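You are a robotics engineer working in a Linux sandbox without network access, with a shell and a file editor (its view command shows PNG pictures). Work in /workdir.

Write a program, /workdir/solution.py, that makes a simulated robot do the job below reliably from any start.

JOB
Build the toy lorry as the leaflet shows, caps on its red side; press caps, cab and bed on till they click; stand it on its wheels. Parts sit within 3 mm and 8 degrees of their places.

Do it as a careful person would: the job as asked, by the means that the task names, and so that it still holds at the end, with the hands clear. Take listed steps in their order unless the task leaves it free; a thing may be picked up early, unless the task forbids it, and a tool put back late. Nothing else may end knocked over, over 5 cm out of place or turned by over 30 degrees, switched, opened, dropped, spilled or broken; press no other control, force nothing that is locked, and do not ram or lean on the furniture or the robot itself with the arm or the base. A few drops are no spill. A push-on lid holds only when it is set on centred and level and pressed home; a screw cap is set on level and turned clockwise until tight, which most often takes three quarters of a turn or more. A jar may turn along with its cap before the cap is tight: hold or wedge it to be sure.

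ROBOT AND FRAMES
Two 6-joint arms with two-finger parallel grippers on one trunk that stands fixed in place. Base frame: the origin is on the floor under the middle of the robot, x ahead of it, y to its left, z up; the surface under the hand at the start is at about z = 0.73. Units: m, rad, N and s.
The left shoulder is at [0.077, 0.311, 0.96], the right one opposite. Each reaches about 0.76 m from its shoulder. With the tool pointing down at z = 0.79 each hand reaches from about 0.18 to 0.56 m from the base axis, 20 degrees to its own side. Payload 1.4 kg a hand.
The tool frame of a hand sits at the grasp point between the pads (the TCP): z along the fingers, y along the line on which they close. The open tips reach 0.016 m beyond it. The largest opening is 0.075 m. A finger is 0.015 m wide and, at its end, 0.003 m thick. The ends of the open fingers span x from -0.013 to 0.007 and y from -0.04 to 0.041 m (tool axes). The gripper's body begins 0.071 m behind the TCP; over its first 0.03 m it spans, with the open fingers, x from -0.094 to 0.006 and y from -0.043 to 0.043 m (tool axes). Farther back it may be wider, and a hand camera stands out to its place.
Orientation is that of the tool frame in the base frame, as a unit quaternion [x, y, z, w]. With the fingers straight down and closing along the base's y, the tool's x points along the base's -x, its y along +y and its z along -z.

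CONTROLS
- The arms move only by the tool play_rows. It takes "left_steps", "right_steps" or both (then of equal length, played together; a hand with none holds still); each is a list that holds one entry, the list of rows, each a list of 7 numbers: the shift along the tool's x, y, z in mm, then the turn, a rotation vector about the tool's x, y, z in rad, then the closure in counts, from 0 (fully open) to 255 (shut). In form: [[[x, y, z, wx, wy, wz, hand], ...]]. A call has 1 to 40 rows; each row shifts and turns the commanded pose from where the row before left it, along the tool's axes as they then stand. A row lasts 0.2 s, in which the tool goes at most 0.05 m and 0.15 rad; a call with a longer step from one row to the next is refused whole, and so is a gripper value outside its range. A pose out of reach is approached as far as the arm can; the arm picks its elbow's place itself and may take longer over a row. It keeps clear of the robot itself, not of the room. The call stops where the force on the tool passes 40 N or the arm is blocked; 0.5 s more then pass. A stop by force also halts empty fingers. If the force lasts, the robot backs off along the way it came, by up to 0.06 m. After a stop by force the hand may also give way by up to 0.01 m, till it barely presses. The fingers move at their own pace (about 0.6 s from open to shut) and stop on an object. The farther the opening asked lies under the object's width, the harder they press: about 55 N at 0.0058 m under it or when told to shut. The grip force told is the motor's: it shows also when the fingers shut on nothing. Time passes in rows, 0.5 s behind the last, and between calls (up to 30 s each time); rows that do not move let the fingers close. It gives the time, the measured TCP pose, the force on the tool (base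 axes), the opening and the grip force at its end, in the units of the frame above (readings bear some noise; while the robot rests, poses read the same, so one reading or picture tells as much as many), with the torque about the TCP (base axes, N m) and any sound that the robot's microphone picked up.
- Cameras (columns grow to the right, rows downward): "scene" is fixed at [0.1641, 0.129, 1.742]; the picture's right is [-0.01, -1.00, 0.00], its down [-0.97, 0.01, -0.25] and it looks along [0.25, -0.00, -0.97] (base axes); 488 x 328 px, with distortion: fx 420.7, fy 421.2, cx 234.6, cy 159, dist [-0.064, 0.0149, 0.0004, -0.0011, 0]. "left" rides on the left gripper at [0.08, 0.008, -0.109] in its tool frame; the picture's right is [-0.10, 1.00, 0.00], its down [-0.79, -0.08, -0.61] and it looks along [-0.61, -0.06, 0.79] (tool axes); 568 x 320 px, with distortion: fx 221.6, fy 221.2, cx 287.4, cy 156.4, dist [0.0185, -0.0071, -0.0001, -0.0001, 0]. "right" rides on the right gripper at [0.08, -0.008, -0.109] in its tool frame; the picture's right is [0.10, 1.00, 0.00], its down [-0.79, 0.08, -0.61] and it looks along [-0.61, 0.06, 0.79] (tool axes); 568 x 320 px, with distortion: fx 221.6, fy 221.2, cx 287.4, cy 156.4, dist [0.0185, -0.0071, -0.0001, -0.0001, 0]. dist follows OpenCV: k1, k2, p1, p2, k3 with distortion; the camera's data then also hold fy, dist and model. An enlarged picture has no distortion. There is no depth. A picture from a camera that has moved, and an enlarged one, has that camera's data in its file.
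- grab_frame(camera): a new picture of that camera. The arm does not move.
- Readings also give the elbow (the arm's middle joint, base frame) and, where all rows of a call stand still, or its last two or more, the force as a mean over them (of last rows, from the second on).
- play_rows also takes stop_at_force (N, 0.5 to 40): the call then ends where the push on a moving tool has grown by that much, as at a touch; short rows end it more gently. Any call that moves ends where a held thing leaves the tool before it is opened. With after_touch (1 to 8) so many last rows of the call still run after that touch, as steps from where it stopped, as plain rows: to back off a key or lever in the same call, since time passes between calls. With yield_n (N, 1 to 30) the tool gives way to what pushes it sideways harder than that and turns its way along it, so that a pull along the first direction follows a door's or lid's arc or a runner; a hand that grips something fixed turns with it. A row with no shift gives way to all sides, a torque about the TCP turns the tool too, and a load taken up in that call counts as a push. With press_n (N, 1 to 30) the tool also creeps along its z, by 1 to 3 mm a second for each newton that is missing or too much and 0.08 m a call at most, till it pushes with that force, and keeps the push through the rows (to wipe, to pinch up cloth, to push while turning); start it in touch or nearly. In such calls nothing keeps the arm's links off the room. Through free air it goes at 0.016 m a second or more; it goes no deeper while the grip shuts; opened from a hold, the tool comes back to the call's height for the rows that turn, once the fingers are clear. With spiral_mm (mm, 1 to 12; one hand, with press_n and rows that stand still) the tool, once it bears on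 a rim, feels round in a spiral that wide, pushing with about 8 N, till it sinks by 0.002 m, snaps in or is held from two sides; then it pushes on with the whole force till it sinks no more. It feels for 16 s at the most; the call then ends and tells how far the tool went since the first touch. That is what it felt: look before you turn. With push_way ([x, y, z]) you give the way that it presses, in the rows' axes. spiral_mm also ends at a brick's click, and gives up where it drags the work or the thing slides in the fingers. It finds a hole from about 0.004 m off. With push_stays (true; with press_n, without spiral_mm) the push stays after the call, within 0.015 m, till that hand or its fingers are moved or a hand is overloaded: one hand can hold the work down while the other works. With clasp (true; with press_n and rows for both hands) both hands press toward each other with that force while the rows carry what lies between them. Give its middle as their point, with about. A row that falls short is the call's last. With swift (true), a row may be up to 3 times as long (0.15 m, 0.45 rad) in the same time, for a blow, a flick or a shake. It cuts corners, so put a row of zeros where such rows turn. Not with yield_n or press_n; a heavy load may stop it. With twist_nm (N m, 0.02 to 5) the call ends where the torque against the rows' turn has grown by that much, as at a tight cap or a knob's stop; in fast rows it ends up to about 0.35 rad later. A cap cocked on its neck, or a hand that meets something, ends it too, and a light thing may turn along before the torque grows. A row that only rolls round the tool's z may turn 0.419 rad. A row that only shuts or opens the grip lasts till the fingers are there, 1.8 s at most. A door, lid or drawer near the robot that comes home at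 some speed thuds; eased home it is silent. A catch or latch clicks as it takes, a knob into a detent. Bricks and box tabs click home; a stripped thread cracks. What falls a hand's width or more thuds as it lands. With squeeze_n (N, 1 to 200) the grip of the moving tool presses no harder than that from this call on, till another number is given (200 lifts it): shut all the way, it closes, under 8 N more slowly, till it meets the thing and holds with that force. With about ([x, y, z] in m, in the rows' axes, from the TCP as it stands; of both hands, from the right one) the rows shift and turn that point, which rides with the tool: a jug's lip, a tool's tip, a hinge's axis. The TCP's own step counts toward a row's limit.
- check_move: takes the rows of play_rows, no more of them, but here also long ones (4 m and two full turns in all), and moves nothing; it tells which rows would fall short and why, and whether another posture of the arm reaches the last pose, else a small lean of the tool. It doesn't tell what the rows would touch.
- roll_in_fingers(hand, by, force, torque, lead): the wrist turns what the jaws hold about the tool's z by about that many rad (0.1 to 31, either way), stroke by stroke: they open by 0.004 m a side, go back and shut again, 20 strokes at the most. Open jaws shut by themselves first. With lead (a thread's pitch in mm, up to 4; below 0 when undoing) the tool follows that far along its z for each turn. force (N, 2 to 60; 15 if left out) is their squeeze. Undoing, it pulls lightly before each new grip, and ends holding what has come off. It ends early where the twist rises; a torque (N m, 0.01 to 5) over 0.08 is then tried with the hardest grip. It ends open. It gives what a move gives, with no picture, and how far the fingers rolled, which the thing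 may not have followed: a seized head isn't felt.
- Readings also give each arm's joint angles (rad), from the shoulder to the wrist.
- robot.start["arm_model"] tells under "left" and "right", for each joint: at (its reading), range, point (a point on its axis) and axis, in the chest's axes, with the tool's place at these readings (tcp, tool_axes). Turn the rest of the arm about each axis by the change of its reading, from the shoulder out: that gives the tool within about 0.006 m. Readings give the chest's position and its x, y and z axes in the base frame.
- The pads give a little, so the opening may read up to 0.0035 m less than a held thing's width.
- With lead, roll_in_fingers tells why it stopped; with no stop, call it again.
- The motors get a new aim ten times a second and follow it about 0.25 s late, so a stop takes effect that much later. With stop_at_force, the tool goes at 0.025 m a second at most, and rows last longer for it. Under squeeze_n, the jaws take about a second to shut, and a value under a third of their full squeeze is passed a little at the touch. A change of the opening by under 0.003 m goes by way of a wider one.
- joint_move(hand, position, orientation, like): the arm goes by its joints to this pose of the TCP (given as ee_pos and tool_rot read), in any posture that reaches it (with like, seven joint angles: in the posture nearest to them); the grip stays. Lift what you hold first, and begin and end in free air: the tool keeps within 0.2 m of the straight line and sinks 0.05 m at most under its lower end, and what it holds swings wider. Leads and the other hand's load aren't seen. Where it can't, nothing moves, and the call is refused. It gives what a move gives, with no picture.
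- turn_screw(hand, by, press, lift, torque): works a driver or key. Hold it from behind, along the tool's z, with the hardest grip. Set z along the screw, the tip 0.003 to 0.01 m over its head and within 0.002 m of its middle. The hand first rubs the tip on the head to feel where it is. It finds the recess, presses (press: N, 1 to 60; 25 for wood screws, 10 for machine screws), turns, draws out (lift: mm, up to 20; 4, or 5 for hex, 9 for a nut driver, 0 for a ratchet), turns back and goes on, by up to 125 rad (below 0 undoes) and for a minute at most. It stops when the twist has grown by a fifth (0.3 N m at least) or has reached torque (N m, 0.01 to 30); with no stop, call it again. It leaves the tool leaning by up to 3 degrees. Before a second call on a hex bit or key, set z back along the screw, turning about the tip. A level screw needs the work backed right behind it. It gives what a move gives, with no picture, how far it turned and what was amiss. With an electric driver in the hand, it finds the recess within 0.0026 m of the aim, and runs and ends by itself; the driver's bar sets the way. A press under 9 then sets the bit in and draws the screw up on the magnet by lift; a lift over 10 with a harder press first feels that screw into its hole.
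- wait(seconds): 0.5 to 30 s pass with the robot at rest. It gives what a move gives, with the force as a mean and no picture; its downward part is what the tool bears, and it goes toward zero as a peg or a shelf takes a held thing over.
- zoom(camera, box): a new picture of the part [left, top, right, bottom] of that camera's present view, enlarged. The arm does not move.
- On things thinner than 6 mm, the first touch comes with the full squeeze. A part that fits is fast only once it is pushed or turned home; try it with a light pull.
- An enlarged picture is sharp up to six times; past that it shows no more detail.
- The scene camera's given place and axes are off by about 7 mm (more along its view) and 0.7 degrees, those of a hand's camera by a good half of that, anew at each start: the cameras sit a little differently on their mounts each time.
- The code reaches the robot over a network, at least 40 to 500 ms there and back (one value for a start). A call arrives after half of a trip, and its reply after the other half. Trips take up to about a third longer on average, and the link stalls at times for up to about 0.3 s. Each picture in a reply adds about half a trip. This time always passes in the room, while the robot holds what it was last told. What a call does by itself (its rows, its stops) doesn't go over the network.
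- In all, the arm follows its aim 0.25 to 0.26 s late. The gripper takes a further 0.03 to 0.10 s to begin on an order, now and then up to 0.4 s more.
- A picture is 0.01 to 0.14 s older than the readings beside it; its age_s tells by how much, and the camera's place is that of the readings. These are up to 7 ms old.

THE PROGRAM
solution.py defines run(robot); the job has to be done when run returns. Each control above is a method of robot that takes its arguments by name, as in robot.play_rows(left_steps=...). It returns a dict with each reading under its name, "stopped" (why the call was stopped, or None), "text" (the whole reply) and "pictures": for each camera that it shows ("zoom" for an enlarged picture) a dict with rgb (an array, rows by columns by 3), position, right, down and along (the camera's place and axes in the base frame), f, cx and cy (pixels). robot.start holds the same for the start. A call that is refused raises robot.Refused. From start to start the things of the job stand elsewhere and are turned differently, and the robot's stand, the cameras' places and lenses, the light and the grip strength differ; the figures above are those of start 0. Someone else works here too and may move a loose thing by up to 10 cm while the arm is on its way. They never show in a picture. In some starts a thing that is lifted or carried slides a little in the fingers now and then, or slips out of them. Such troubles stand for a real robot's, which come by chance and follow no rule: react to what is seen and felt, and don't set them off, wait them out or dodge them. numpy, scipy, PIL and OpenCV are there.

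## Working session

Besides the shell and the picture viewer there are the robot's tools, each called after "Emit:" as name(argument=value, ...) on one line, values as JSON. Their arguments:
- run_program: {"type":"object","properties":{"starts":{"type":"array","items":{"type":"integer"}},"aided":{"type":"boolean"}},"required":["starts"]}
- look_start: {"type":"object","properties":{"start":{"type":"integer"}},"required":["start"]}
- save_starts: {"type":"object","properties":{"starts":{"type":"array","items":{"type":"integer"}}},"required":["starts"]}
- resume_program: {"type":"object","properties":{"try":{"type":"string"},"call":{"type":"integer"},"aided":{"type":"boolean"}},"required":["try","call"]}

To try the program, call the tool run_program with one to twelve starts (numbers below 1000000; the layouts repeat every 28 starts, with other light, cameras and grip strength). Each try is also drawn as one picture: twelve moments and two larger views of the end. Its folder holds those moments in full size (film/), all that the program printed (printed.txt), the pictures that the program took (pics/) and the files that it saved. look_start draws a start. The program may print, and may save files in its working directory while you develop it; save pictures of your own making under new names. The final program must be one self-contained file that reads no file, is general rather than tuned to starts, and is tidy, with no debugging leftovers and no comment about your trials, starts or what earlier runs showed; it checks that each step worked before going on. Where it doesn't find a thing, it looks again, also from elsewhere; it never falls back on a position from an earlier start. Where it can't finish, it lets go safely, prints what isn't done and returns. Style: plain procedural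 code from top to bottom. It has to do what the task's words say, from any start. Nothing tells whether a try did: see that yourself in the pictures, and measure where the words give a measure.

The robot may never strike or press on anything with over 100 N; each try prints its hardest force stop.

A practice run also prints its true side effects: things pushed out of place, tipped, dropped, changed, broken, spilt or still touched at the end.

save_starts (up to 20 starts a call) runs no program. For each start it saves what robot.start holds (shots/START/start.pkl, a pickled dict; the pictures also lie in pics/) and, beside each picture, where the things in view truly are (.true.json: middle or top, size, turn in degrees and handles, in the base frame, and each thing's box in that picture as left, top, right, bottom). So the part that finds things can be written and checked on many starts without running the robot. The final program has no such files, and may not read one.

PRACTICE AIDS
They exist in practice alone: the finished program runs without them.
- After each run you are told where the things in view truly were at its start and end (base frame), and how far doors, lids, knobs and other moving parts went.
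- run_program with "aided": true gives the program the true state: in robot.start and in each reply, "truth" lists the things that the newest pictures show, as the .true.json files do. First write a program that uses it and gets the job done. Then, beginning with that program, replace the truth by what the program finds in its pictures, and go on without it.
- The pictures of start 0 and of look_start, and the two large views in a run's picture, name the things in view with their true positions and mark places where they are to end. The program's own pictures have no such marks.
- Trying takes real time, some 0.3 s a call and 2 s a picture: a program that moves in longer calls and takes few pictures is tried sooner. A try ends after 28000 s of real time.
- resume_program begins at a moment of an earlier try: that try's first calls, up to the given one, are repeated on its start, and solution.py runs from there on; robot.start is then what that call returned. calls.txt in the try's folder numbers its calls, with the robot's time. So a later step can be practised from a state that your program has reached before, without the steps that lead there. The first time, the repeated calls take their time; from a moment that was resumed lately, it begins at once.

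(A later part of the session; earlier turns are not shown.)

View /workdir/v/m.png

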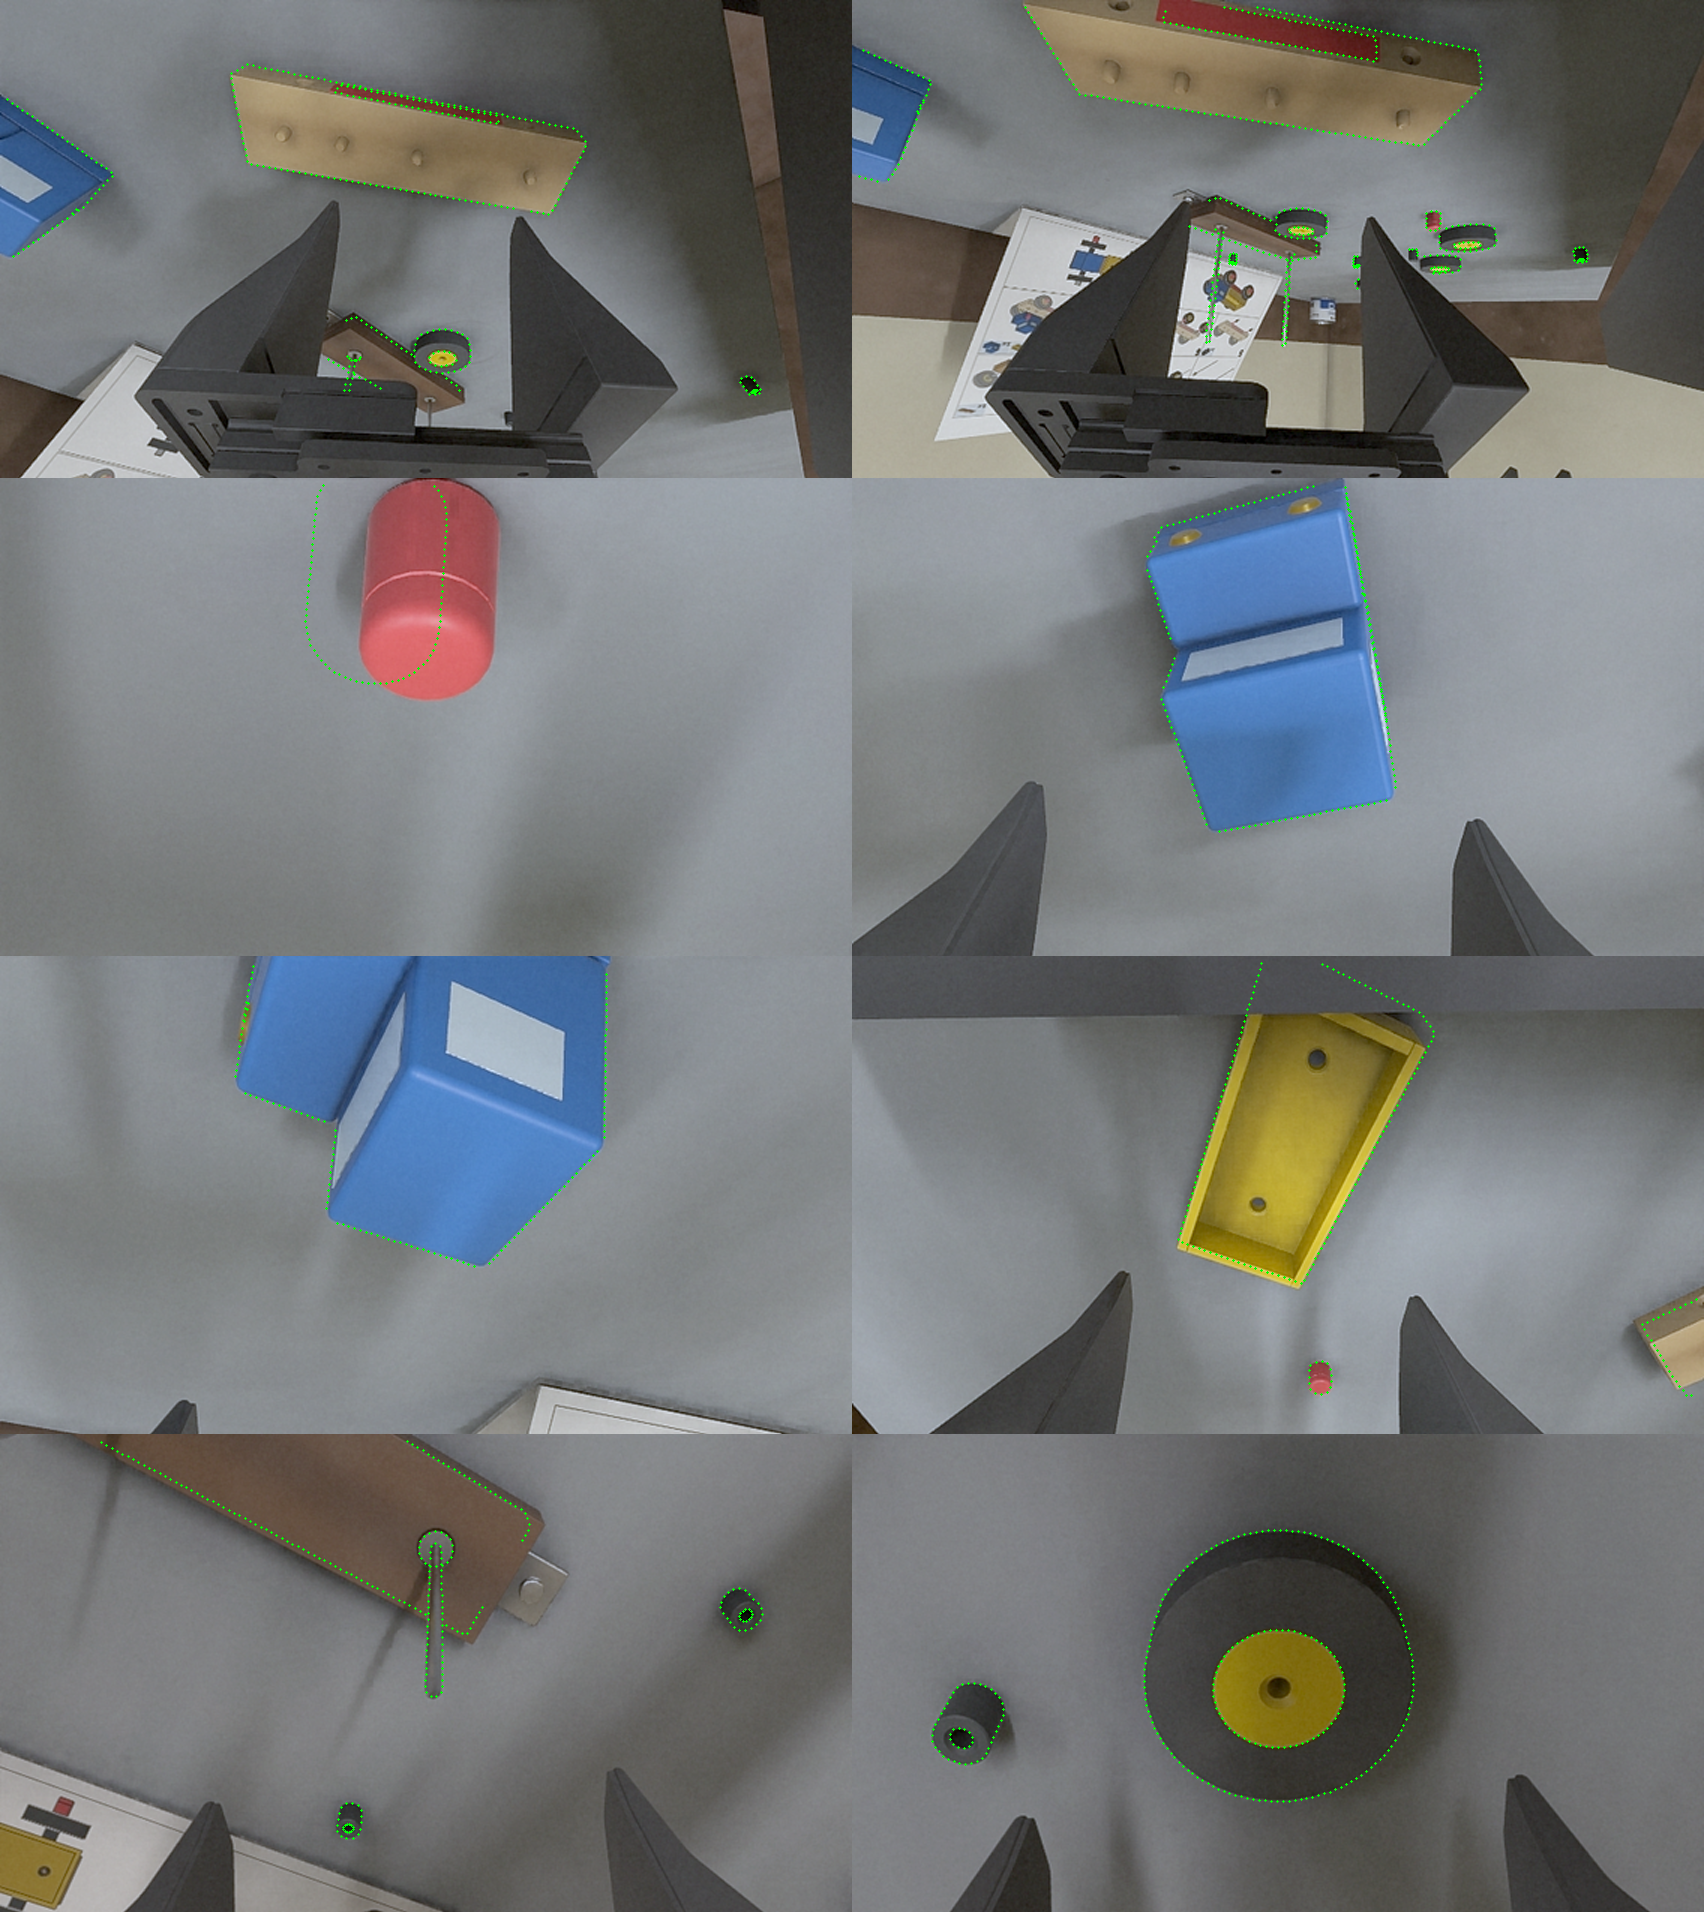

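```bash
cd /workdir && cat build.py && cat src/10_geometry.py src/20_shapes.py
```

```text
import glob,sys
src=''.join(open(f).read() for f in sorted(glob.glob('/workdir/src/[0-9]*.py')))
open('/workdir/core.py','w').write(src)
if len(sys.argv)>1 and sys.argv[1]=='final': open('/workdir/solution.py','w').write(src)
elif len(sys.argv)>1: open('/workdir/solution.py','w').write(src+'\n\n'+open('/workdir/src/dev.py').read()+'\n'+''.join(a+'\n' for a in sys.argv[2:]))
"""Builds the toy lorry on the two axles that stand in the jig, then stands it on its wheels.

The hand cameras find the parts by colour and measure them by fitting their outlines. A Kalman
filter joins these measurements and learns on the way how far each arm truly is from its readings.
"""
import itertools
from types import SimpleNamespace

import cv2
import numpy as np
from scipy.spatial import ConvexHull
from scipy.spatial.transform import Rotation

MM = 0.001
DEG = np.pi / 180
UP = np.array([0.0, 0.0, 1.0])
HANDS = ("left", "right")


class GiveUp(Exception):
    """A step cannot be finished."""


# ---------------------------------------------------------------- poses


def turn_x(a):
    c, s = np.cos(a), np.sin(a)
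    return np.array([[1, 0, 0], [0, c, -s], [0, s, c]])


def turn_y(a):
    c, s = np.cos(a), np.sin(a)
    return np.array([[c, 0, s], [0, 1, 0], [-s, 0, c]])


def turn_z(a):
    c, s = np.cos(a), np.sin(a)
    return np.array([[c, -s, 0], [s, c, 0], [0, 0, 1]])


def rotation(vector):
    return cv2.Rodrigues(np.array(vector, float))[0]


def rotation_vector(R):
    return Rotation.from_matrix(R).as_rotvec()


def pose(position=(0, 0, 0), R=np.eye(3)):
    T = np.eye(4)
    T[:3, :3], T[:3, 3] = R, position
    return T


def inverse(T):
    return pose(-T[:3, :3].T @ T[:3, 3], T[:3, :3].T)


def apply(T, points):
    return np.asarray(points) @ T[:3, :3].T + T[:3, 3]


def shifted(T, shift):
    return pose(T[:3, 3] + shift, T[:3, :3])


def nudged(T, step):
    """T after a shift and a turn about its own origin, both along the axes T is given in."""
    return pose(T[:3, 3] + step[:3], rotation(step[3:]) @ T[:3, :3])


def difference(A, B):
    """The step that nudges B to A."""
    return np.r_[A[:3, 3] - B[:3, 3], rotation_vector(A[:3, :3] @ B[:3, :3].T)]


def yaw_of(T):
    return np.arctan2(T[1, 0], T[0, 0])


def leaning(position, heading, lean):
    """A tool pose with the fingers down, leaning so that they point toward the heading."""
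    return pose(position, turn_z(heading) @ turn_y(np.pi - lean))


def norm(v):
    return np.linalg.norm(v, axis=-1)


# ---------------------------------------------------------------- the arms

BASE = {"left": np.array([0.06, 0.3, 0.96]), "right": np.array([0.06, -0.3, 0.96])}
OUTWARD = {"left": 1.0, "right": -1.0}
SHOULDER, UPPER_ARM, WRIST = 0.02, 0.264, 0.074
FOREARM, FOREARM_BEND = np.hypot(0.06, 0.245), np.arctan2(0.06, 0.245)
WRIST_TO_TCP = np.array([0.044, 0.0, 0.1663])
JOINT_LOW = np.array([-2.58, -1.535, 0.40, -1.535, -1.535, -2.059])
JOINT_HIGH = np.array([2.58, 2.059, 3.054, 1.535, 1.535, 2.059])


def arm_chain(hand, q):
    """Shoulder, elbow, forearm's end, wrist frame and tool pose for six joint angles."""
    swing, tilt = turn_z(q[0]), q[1] + q[2] + q[3]
    out = swing[:, 0]
    shoulder = BASE[hand] + SHOULDER * out
    elbow = shoulder + UPPER_ARM * (np.sin(q[1]) * out + np.cos(q[1]) * UP)
    slope = q[1] + q[2] - FOREARM_BEND
    end = elbow + FOREARM * (np.sin(slope) * out + np.cos(slope) * UP)
    wrist = pose(end + WRIST * (np.sin(tilt) * out + np.cos(tilt) * UP), swing @ turn_y(tilt))
    R = wrist[:3, :3] @ turn_x(q[4]) @ turn_z(q[5])
    return shoulder, elbow, end, wrist, pose(wrist[:3, 3] + R @ WRIST_TO_TCP, R)


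def tool_pose(hand, q):
    return arm_chain(hand, q)[4]


def joint_angles(hand, T):
    """Joint angles for a tool pose, elbow up; a pose out of reach gives a straight elbow."""
    wrist = T[:3, 3] - T[:3, :3] @ WRIST_TO_TCP - BASE[hand]
    swing = np.arctan2(wrist[1], wrist[0])
    R = turn_z(-swing) @ T[:3, :3]
    tilt = np.arctan2(R[0, 2], R[2, 2]) % (2 * np.pi)
    out = np.hypot(wrist[0], wrist[1]) - SHOULDER - WRIST * np.sin(tilt)
    up = wrist[2] - WRIST * np.cos(tilt)
    cosine = (out**2 + up**2 - UPPER_ARM**2 - FOREARM**2) / (2 * UPPER_ARM * FOREARM)
    bend = np.arccos(np.clip(cosine, -1, 1))
    lift = np.arctan2(out, up) - np.arctan2(FOREARM * np.sin(bend), UPPER_ARM + FOREARM * np.cos(bend))
    elbow = bend + FOREARM_BEND
    return np.array([swing, lift, elbow, tilt - lift - elbow,
                     -np.arcsin(np.clip(R[1, 2], -1, 1)), np.arctan2(R[1, 0], R[1, 1])])


def joint_room(q):
    """How far the nearest joint is from its end."""
    return min((q - JOINT_LOW).min(), (JOINT_HIGH - q).min())


def gravity_load(hand, q):
    """Rough torques of the arm's own weight on its joints, under which the joints flex."""
    shoulder, elbow, end, wrist, tool = arm_chain(hand, q)
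    middle = wrist[:3, 3]
    masses = np.array([1.3, 1.0, 0.45, 1.0])
    centres = np.array([(shoulder + elbow) / 2, (elbow + end) / 2, (end + middle) / 2, middle + 0.05 * tool[:3, 2]])
    load = np.zeros(6)
    for joint, (origin, axis) in enumerate(zip((shoulder, elbow, end, middle), wrist[:3, [1, 1, 1, 0]].T)):
        lever = masses[joint:] @ (centres[joint:] - origin)
        load[joint + 1] = 9.81 * (lever[0] * axis[1] - lever[1] * axis[0])
    return load


# ---------------------------------------------------------------- shapes
# Everything is made of convex shapes. A shape's tone says how it stands out from what is behind it.


def shape(points, tone=None, rounding=0.0, facing=None):
    """A convex shape given in mm; one with a facing is a flat mark seen from that side only."""
    points = np.array(points, float) * MM
    planes = None
    if facing is None:
        planes = np.unique(ConvexHull(points).equations.round(7), axis=0) - [0, 0, 0, rounding * MM]
    return SimpleNamespace(points=points, tone=tone, rounding=rounding * MM, facing=facing, planes=planes)


def block(xs, ys, zs, tone=None, rounding=0.0, facing=None):
    spans = [(low + rounding, high - rounding) for low, high in (xs, ys, zs)]
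    return shape(list(itertools.product(*spans)), tone, rounding, facing)


def ring(radius, z, x=0.0, corners=40):
    angles = np.arange(corners) * 2 * np.pi / corners
    radius = radius * (1 + np.pi**2 / (3 * corners**2))
    return np.c_[x + radius * np.cos(angles), radius * np.sin(angles), np.full(corners, z)]


def drum(radius, low, high, tone=None, x=0.0, corners=40):
    return shape(np.r_[ring(radius, low, x, corners), ring(radius, high, x, corners)], tone)


def disc(radius, z, tone, x=0.0):
    return shape(ring(radius, z, x), tone, facing=UP)


TABLE_Z = 0.73
JIG_TOP, AXLE_LENGTH, AXLE_X = 20 * MM, 110 * MM, 55 * MM
CHASSIS_WIDTH, CHASSIS_DECK, AXLE_HEIGHT = 44 * MM, 18 * MM, 9 * MM
PEGS = (-59, -3, 36, 62)
PEG_LENGTH = 7 * MM
LEAFLET_SLOPE = 62 * DEG


def leaflet_sheet():
    top = 300 * np.array([np.cos(LEAFLET_SLOPE), np.sin(LEAFLET_SLOPE)])
    return [(x, y, z) for x in (-210, 210) for y, z in ((0, 0), top)]


SHAPES = {
    "table": [],
    "wheel": [drum(26, 0, 14, "dark"), disc(12.7, 14, "yellow")],
    "spacer": [drum(5.5, 0, 14, "dark", corners=24), disc(2.3, 13, "dark")],
    "cap": [shape(np.vstack([ring(6, 0, corners=24)] + [ring(3 + 3 * np.cos(a), 12 + 3 * np.sin(a), corners=24)
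                                                      for a in np.linspace(0, np.pi / 2, 5)]), "red")],
    "chassis": [block((-85, 85), (-22, 22), (0, 18), "wood"),
                block((-40, 40), (-22, -22), (3, 15), "red", facing=(0, -1, 0))]
               + [drum(3, 18, 25, x=x, corners=8) for x in PEGS],
    "cab": [block((-30, 30), (-23, 23), (0, 9), "blue"), block((-30, 8), (-23, 23), (9, 50), "blue", 2),
            block((8, 30), (-23, 23), (9, 27), "blue", 2)],
    "bed": [block((-50, 50), (-27, 27), (0, 28), "yellow")],
    "jig": [block((-80, 80), (-22, 22), (0, 20), "wood"), block((-100, 100), (-12, 12), (0, 6))],
    "axle": [shape(np.r_[ring(2, 0, corners=16), ring(2, 107, corners=16), ring(0.8, 110, corners=16)], "steel"),
             disc(6, 0, "light")],
    "leaflet": [shape(leaflet_sheet() + [(x, 193, 0) for x in (-210, 210)]),
                shape(leaflet_sheet(), "light", facing=(0, -np.sin(LEAFLET_SLOPE), np.cos(LEAFLET_SLOPE)))],
}
ROUND = ("wheel", "spacer", "cap", "axle")
HEIGHT = {"wheel": 14 * MM, "spacer": 14 * MM, "cap": 15 * MM, "chassis": 18 * MM, "cab": 50 * MM, "bed": 28 * MM,
          "jig": 20 * MM}
WIDTH = {"wheel": 52 * MM, "spacer": 11 * MM, "cap": 12 * MM, "chassis": 44 * MM, "cab": 46 * MM, "bed": 54 * MM,
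         "jig": 44 * MM}
LENGTH = {**WIDTH, "chassis": 170 * MM, "cab": 60 * MM, "bed": 100 * MM, "jig": 160 * MM}
KIT = {"wheel": 4, "cab": 1, "bed": 1, "chassis": 1, "jig": 1, "cap": 2, "spacer": 4}

# A finger in slices along the tool's z: (z, x of its back, thickness), in mm. Its front is at x = 7.
FINGER = [(16, -4, 3), (7, -9, 4), (-8, -24, 6.5), (-16, -32, 9), (-34, -54, 16), (-49, -89, 22), (-56, -110, 24),
          (-71, -110, 24)]
FULL_OPENING = 75 * MM


def finger_slab(slices, side, opening, tone=None):
    half = opening / MM / 2
    return shape([(x, side * y, z) for z, back, thick in slices for x in (7, back) for y in (half, half + thick)], tone)


def gripper_shapes(opening):
    """The fingers and the body behind them, as far as they hide things from the hand's camera."""
    return [block((-94, 8), (-45, 45), (-95, -68))] + [
        finger_slab(slices, side, opening) for side in (-1, 1) for slices in (FINGER[:3], FINGER[2:5], FINGER[4:])]
```

```bash
cd /workdir && cat src/30_filter.py src/40_vision.py
```

```text
# ---------------------------------------------------------------- what is known: a Kalman filter
# Each arm has 24 unknowns: joint offsets, joint flex, a passing joint error and the camera's seat.
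# Each thing has 6: its pose on its parent, which is another thing or a hand.

OFFSET, FLEX, PASSING, SEAT = (slice(6 * k, 6 * k + 6) for k in range(4))
PASSING_SPREAD = np.array([2.5, 2.0, 2.0, 2.5, 2.5, 2.5]) * 1e-3
PASSING_TRAVEL = np.array([0.01, 0.3, 0.3, 0.3, 0.05, 0.05])
ARM_SPREAD = np.r_[np.array([1.2, 2.5, 2.5, 2.5, 2.0, 2.0]) * DEG, np.array([0, 2.5, 2.5, 10, 15, 0]) * 1e-3,
                   PASSING_SPREAD, [3 * MM] * 3, [0.4 * DEG] * 3]


def spread(shift, turn):
    """Six standard deviations from shifts in mm and turns in degrees."""
    return np.r_[np.broadcast_to(shift, 3) * MM, np.broadcast_to(turn, 3) * DEG]


def lying_spread(kind):
    return spread((50, 50, 0.1), (0.1, 0.1, 0 if kind in ROUND else 15))


def cross_matrix(v):
    return np.array([[0, -v[2], v[1]], [v[2], 0, -v[0]], [-v[1], v[0], 0]])


def to_twist(origin, axes):
    """Maps a step about origin, along axes, to a twist of the base frame."""
    return np.block([[axes, cross_matrix(origin) @ axes], [np.zeros((3, 3)), axes]])


def reset_filter(w):
    """Forgets how sure the filter is but keeps its values."""
    w.P = np.diag(np.concatenate([ARM_SPREAD, ARM_SPREAD] + [thing.spread for thing in w.things])**2)
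    for hand, arm in w.arms.items():
        usual = leaning((0.4, 0.15 * OUTWARD[hand], 0.85), 0, 0)
        J = np.linalg.solve(to_twist(usual[:3, 3], np.eye(3)), tool_twists(w, arm, joint_angles(hand, usual)))[:3]
        w.P -= w.P @ J.T @ np.linalg.solve(J @ w.P @ J.T + np.eye(3) * (10 * MM)**2, J @ w.P)


def rows_of(w, thing):
    first = 48 + 6 * [id(t) for t in w.things].index(id(thing))
    return np.arange(first, first + 6)


def add_thing(w, kind, parent, T, deviations):
    thing = SimpleNamespace(kind=kind, parent=parent, T=T, spread=deviations, shapes=SHAPES[kind], seen=0, missed=0)
    w.things.append(thing)
    w.P = np.pad(w.P, (0, 6))
    w.P[-6:, -6:] = np.diag(deviations**2)
    return thing


def drop_thing(w, thing):
    for child in children(w, thing):
        drop_thing(w, child)
    rows = rows_of(w, thing)
    w.P = np.delete(np.delete(w.P, rows, 0), rows, 1)
    w.things = [t for t in w.things if t is not thing]


def children(w, parent):
    return [thing for thing in w.things if thing.parent is parent]


def family(w, thing):
    return [thing] + [member for child in children(w, thing) for member in family(w, child)]


def loose(w, kind):
    return [thing for thing in children(w, w.table) if thing.kind == kind]


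def joint_error(arm, q):
    return arm.x[OFFSET] + arm.x[FLEX] * gravity_load(arm.hand, q) + arm.x[PASSING]


def where(item):
    """The best estimate of a thing's or a tool's true pose."""
    if item is None:
        return np.eye(4)
    if item.kind == "arm":
        return tool_pose(item.hand, item.q + joint_error(item, item.q))
    return where(item.parent) @ item.T


def reading_for(arm, T):
    """The joint readings at which the tool truly has the pose T."""
    true = joint_angles(arm.hand, T)
    return true - joint_error(arm, true - arm.x[OFFSET])


def camera_pose(arm):
    return where(arm) @ nudged(np.eye(4), arm.x[SEAT]) @ arm.mount


def tool_twists(w, arm, q):
    true = q + joint_error(arm, q)
    T = tool_pose(arm.hand, true)
    steps = [difference(tool_pose(arm.hand, true + 1e-5 * e), T) / 1e-5 for e in np.eye(6)]
    joints = to_twist(T[:3, 3], np.eye(3)) @ np.transpose(steps)
    J = np.zeros((6, len(w.P)))
    J[:, arm.rows[:18]] = np.hstack([joints, joints * gravity_load(arm.hand, q), joints])
    return J


def twists(w, item):
    """How a thing's or a tool's pose depends on the unknowns."""
    if item is None:
        return np.zeros((6, len(w.P)))
    if item.kind == "arm":
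        return tool_twists(w, item, item.q)
    J = twists(w, item.parent)
    J[:, rows_of(w, item)] = to_twist(where(item)[:3, 3], where(item.parent)[:3, :3])
    return J


def camera_twists(w, arm):
    J, T = twists(w, arm), where(arm)
    J[:, arm.rows[SEAT]] = to_twist(T[:3, 3], T[:3, :3])
    return J


def note_joints(w, arm, q):
    """Takes new joint readings; the passing error fades with the way gone."""
    way = abs(q - arm.q) + 0.01 * norm(q - arm.q)
    kept = np.exp(-np.maximum(way / PASSING_TRAVEL, norm(q - arm.q) / 0.6))
    rows = arm.rows[PASSING]
    arm.q = q
    arm.x[PASSING] *= kept
    w.P[rows] *= kept[:, None]
    w.P[:, rows] *= kept
    w.P[rows, rows] += (1 - kept**2) * PASSING_SPREAD**2


def loosen(w, thing, deviations):
    """The thing may have moved on its parent by about so much."""
    rows = rows_of(w, thing)
    w.P[rows, rows] += deviations**2


def seat(w, thing, parent, T, deviations):
    """The thing is known to sit on parent at T."""
    rows = rows_of(w, thing)
    w.P[rows], w.P[:, rows] = 0, 0
    thing.parent, thing.T = parent, T
    loosen(w, thing, deviations)


def hand_over(w, thing, parent):
    """The thing stays where it is and from now on moves with parent."""
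    T, frame, rows = where(thing), where(parent), rows_of(w, thing)
    A = np.eye(len(w.P))
    A[rows] = np.linalg.solve(to_twist(T[:3, 3], frame[:3, :3]), twists(w, thing) - twists(w, parent))
    w.P = A @ w.P @ A.T
    thing.parent, thing.T = parent, inverse(frame) @ T


def learn(w, J, weight, pull):
    """Takes in a measurement of J times the unknowns, given as an information matrix and vector."""
    PJ = w.P @ J.T
    gain = PJ @ np.linalg.inv(np.eye(len(J)) + weight @ J @ PJ)
    step = gain @ pull
    w.P -= gain @ weight @ PJ.T
    w.P = (w.P + w.P.T) / 2
    for arm in w.arms.values():
        arm.x += step[arm.rows]
    for thing, own in zip(w.things, step[48:].reshape(-1, 6)):
        thing.T = nudged(thing.T, own)


# ---------------------------------------------------------------- measuring in pictures


def tone_of(tone, rgb):
    """A number that is higher on a shape of that tone than around it."""
    r, g, b = rgb[..., 0], rgb[..., 1], rgb[..., 2]
    if tone in ("dark", "light", "steel"):
        return (-0.5 if tone == "dark" else 0.5) * np.log((r + g + b) / 3 + 12)
    more, less = {"yellow": (g, b), "wood": (r, b), "red": (r, g), "blue": (b, r)}[tone]
    return (more - less) / (more + less + 20)


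def pixels(view, points):
    return points[..., :2] / points[..., 2:] * view.f + view.centre


def rays(view, uv):
    uv = np.asarray(uv, float)
    return np.concatenate([(uv - view.centre) / view.f, np.ones(uv.shape[:-1] + (1,))], -1)


def on_level(view, uv, z):
    """Where the sight lines through these pixels meet the level z, in the base frame."""
    C = camera_pose(view.arm)
    along = rays(view, uv) @ C[:3, :3].T
    return C[:3, 3] + along * (z - C[2, 3]) / np.minimum(along[..., 2:], -1e-3)


def in_view(view, uv, margin):
    return np.all((uv > margin) & (uv < np.array(view.rgb.shape[1::-1]) - 1 - margin), axis=-1)


def colours(view, uv):
    grid = uv.reshape(len(uv), -1, 2).astype(np.float32)
    return cv2.remap(view.rgb, grid, None, cv2.INTER_LINEAR, borderMode=cv2.BORDER_REPLICATE).reshape(*uv.shape[:-1], 3)


def solids_in_view(w, view, but):
    """The planes, in the camera's frame, of all that may hide the thing `but`."""
    to_camera = inverse(camera_pose(view.arm))
    bodies = [(where(t), t.shapes, 0.3 * MM) for t in w.things if t is not but]
    if but.kind != "fingertips":
        bodies.append((where(view.arm), gripper_shapes(view.opening), 0.6 * MM))
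    return [s.planes @ inverse(to_camera @ T) - [0, 0, 0, margin]
            for T, shapes, margin in bodies for s in shapes if s.planes is not None]


def crossed(points, planes, reach=0.993):
    """Which sight lines pass through the convex solid before reach times the way to the points."""
    slope = points @ planes[:, :3].T
    meet = -planes[:, 3] / np.where(abs(slope) < 1e-12, 1e-12, slope)
    enter = np.where(slope < 0, meet, 0).max(1, initial=0)
    return enter < np.where(slope >= 0, meet, reach).min(1, initial=reach)


def shape_outline(view, s, M):
    """Points on the outline of one shape at the pose M in the camera's frame, and outward normals in the picture."""
    corners = apply(M, s.points)
    if corners[:, 2].min() < 0.01:
        return None
    if s.facing is not None and M[:3, :3] @ s.facing @ corners.mean(0) > -0.15 * norm(corners.mean(0)):
        return None
    uv = pixels(view, corners)
    order = cv2.convexHull(uv.astype(np.float32), returnPoints=False).ravel()
    ahead = np.roll(order, -1)
    side = uv[ahead] - uv[order]
    ends = np.cumsum(norm(side))
    count = int(np.clip(ends[-1] / 4, 12, 240))
    along = (np.arange(count) + 0.5) * ends[-1] / count
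    k = np.searchsorted(ends, along)
    share = (1 - (ends[k] - along) / norm(side[k]))[:, None]
    near, far = corners[order[k]], corners[ahead[k]]
    share = share * near[:, 2:] / (share * near[:, 2:] + (1 - share) * far[:, 2:])
    points = near + share * (far - near)
    normals = side[k][:, ::-1] * [1, -1] / norm(side[k])[:, None]
    outward = np.c_[normals, -np.sum(normals * points[:, :2], 1) / points[:, 2]]
    return points + s.rounding * outward / norm(outward)[:, None], normals


def outline(view, thing, M, solids):
    """The visible outline: points, normals and which shape each belongs to; and the share that is visible."""
    found, total = [], 0
    own = [(s, s.planes @ inverse(M)) for s in thing.shapes if s.planes is not None]
    for number, s in enumerate(thing.shapes):
        drawn = s.tone and shape_outline(view, s, M)
        if not drawn:
            continue
        points, normals = drawn
        beside = [rays(view, pixels(view, points) + k * normals) * points[:, 2:] for k in (-2, 2)]
        keep = np.ones(len(points), bool)
        for other, planes in own:
            if other is not s and s.facing is None:
                keep &= ~crossed(beside[1], planes, 9)
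        total += keep.sum()
        keep &= in_view(view, pixels(view, points), 4)
        for planes in solids:
            keep &= ~crossed(beside[1], planes) & ~crossed(beside[0], planes, 0.97)
        found.append((points[keep], normals[keep], np.full(keep.sum(), number)))
    if not found:
        return np.zeros((0, 3)), np.zeros((0, 2)), np.zeros(0, int), 0.0
    points, normals, numbers = (np.concatenate(part) for part in zip(*found))
    return points, normals, numbers, len(points) / max(total, 1)


def edge_profiles(view, thing, points, normals, numbers, reach):
    """Across each outline point, from -reach to reach pixels: how like its edge it looks, and the colour slope."""
    across = np.arange(-reach - 2, reach + 3)[:, None, None] * normals[:, None, None]
    along = np.array([-1.5, 0, 1.5])[:, None] * (normals[:, ::-1] * [1, -1])[:, None, None]
    rgb = colours(view, pixels(view, points)[:, None, None] + across + along).mean(2)
    score = np.zeros((len(points), 2 * reach + 1))
    for number in np.unique(numbers):
        tone, own = thing.shapes[number].tone, numbers == number
        level = tone_of(tone, rgb[own])
        drop = (level[:, :-4] + 2 * level[:, 1:-3] - 2 * level[:, 3:-1] - level[:, 4:]) / 3
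        score[own] = abs(drop) if tone == "steel" else drop
    slope = norm(rgb[:, 3:-1] - rgb[:, 1:-3])
    return np.maximum(score, 0) / (abs(score) + 0.08), slope


def best_shift(score, normals, reach):
    """The shift in the picture that lays the most outline points on edges."""
    steps = np.arange(-reach, reach + 1)
    shifts = np.stack(np.meshgrid(steps, steps), -1).reshape(-1, 2)
    shifts = shifts[norm(shifts) <= reach]
    places = np.rint(shifts @ normals.T).astype(int) + reach
    total = score[np.arange(len(normals)), places].mean(1) * (1 - 0.15 * (norm(shifts) / reach)**2)
    return shifts[total.argmax()]


def nearest_edges(score, slope, expected, width):
    """For each outline point the offset of its edge, to a fraction of a pixel, and the edge's strength."""
    reach = score.shape[1] // 2
    offsets, rows = np.arange(-reach, reach + 1), np.arange(len(score))
    peak = (score * np.exp(-0.5 * ((offsets - expected[:, None]) / width)**2)).argmax(1)
    strength = score[rows, peak]
    peak = np.where(abs(offsets - offsets[peak, None]) <= 1, slope * (score + 0.1), -1)[:, 1:-1].argmax(1) + 1
    before, top, after = (slope[rows, peak + k] for k in (-1, 0, 1))
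    fraction = 0.5 * (before - after) / np.minimum(before + after - 2 * top, -1e-6)
    return offsets[peak] + np.clip(fraction, -1, 1), strength


def edge_equations(view, thing, M, points, normals, numbers):
    """How each edge offset changes with a step of M, and with a bias in the size of its shape."""
    along = np.c_[normals, -np.sum(normals * points[:, :2], 1) / points[:, 2]] * view.f / points[:, 2:]
    return np.hstack([along, np.cross(points - M[:3, 3], along), np.eye(len(thing.shapes))[numbers]])


def fit(w, view, thing, start=None, reach=None):
    """Fits a thing's outline to the picture, from its estimated pose or from start. None if it is hidden."""
    C = camera_pose(view.arm)
    expected = inverse(C) @ where(thing)
    M = expected if start is None else inverse(C) @ start
    J = np.linalg.solve(to_twist(where(thing)[:3, 3], C[:3, :3]), twists(w, thing) - camera_twists(w, view.arm))
    doubt = J @ w.P @ J.T + np.diag(spread(0.15, 0.1)**2)
    if reach is None:
        reach = 3 + 3 * view.f * np.sqrt(np.trace(doubt[:3, :3])) / norm(M[:3, 3])
    solids = solids_in_view(w, view, thing)
    prior = np.eye(6 + len(thing.shapes)) / 0.3**2
    prior[:6, :6] = np.linalg.inv(doubt)
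    for width in (None, 4, 2.5, 1.5, 1.5):
        points, normals, numbers, share = outline(view, thing, M, solids)
        if len(points) < 8:
            return None
        span = int(2 * width + 1 if width else np.clip(reach, 4, 45))
        score, slope = edge_profiles(view, thing, points, normals, numbers, span)
        guess = np.zeros(len(points)) if width else normals @ best_shift(score, normals, span)
        width = width or np.clip(span / 4, 2, 6)
        offsets, strength = nearest_edges(score, slope, guess, width)
        A = edge_equations(view, thing, M, points, normals, numbers)
        gone = np.r_[difference(M, expected), np.zeros(len(thing.shapes))]
        for _ in range(4):
            trust = strength**2 / (1 + ((offsets - guess) / (0.5 * width))**2)**2 / 0.45**2
            step = np.linalg.solve(A.T * trust @ A + prior, A.T @ (trust * offsets) - prior @ gone)
            guess = A @ step
        linear_about, M = M, nudged(M, step[:6])
    H, pull = A.T * trust @ A, A.T @ (trust * offsets)
    blend = H[:6, 6:] @ np.linalg.inv(H[6:, 6:] + prior[6:, 6:])
    weight = H[:6, :6] - blend @ H[6:, :6]
    pull = pull[:6] - blend @ pull[6:] + weight @ difference(linear_about, expected)
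    soften = np.linalg.inv(np.eye(6) + weight * spread(0.12, 0.12)**2)
    agree = (abs(offsets - guess) < 1.2) & (strength > 0.3)
    moved = difference(M, expected)
    return SimpleNamespace(J=J, weight=soften @ weight, pull=soften @ pull, support=agree.mean(), share=share,
                           surprise=np.sqrt(moved @ prior[:6, :6] @ moved), pose=C @ M, count=len(points))


def accept(w, thing, found):
    learn(w, found.J, found.weight, found.pull)
    thing.seen += 1
    thing.missed = 0
```

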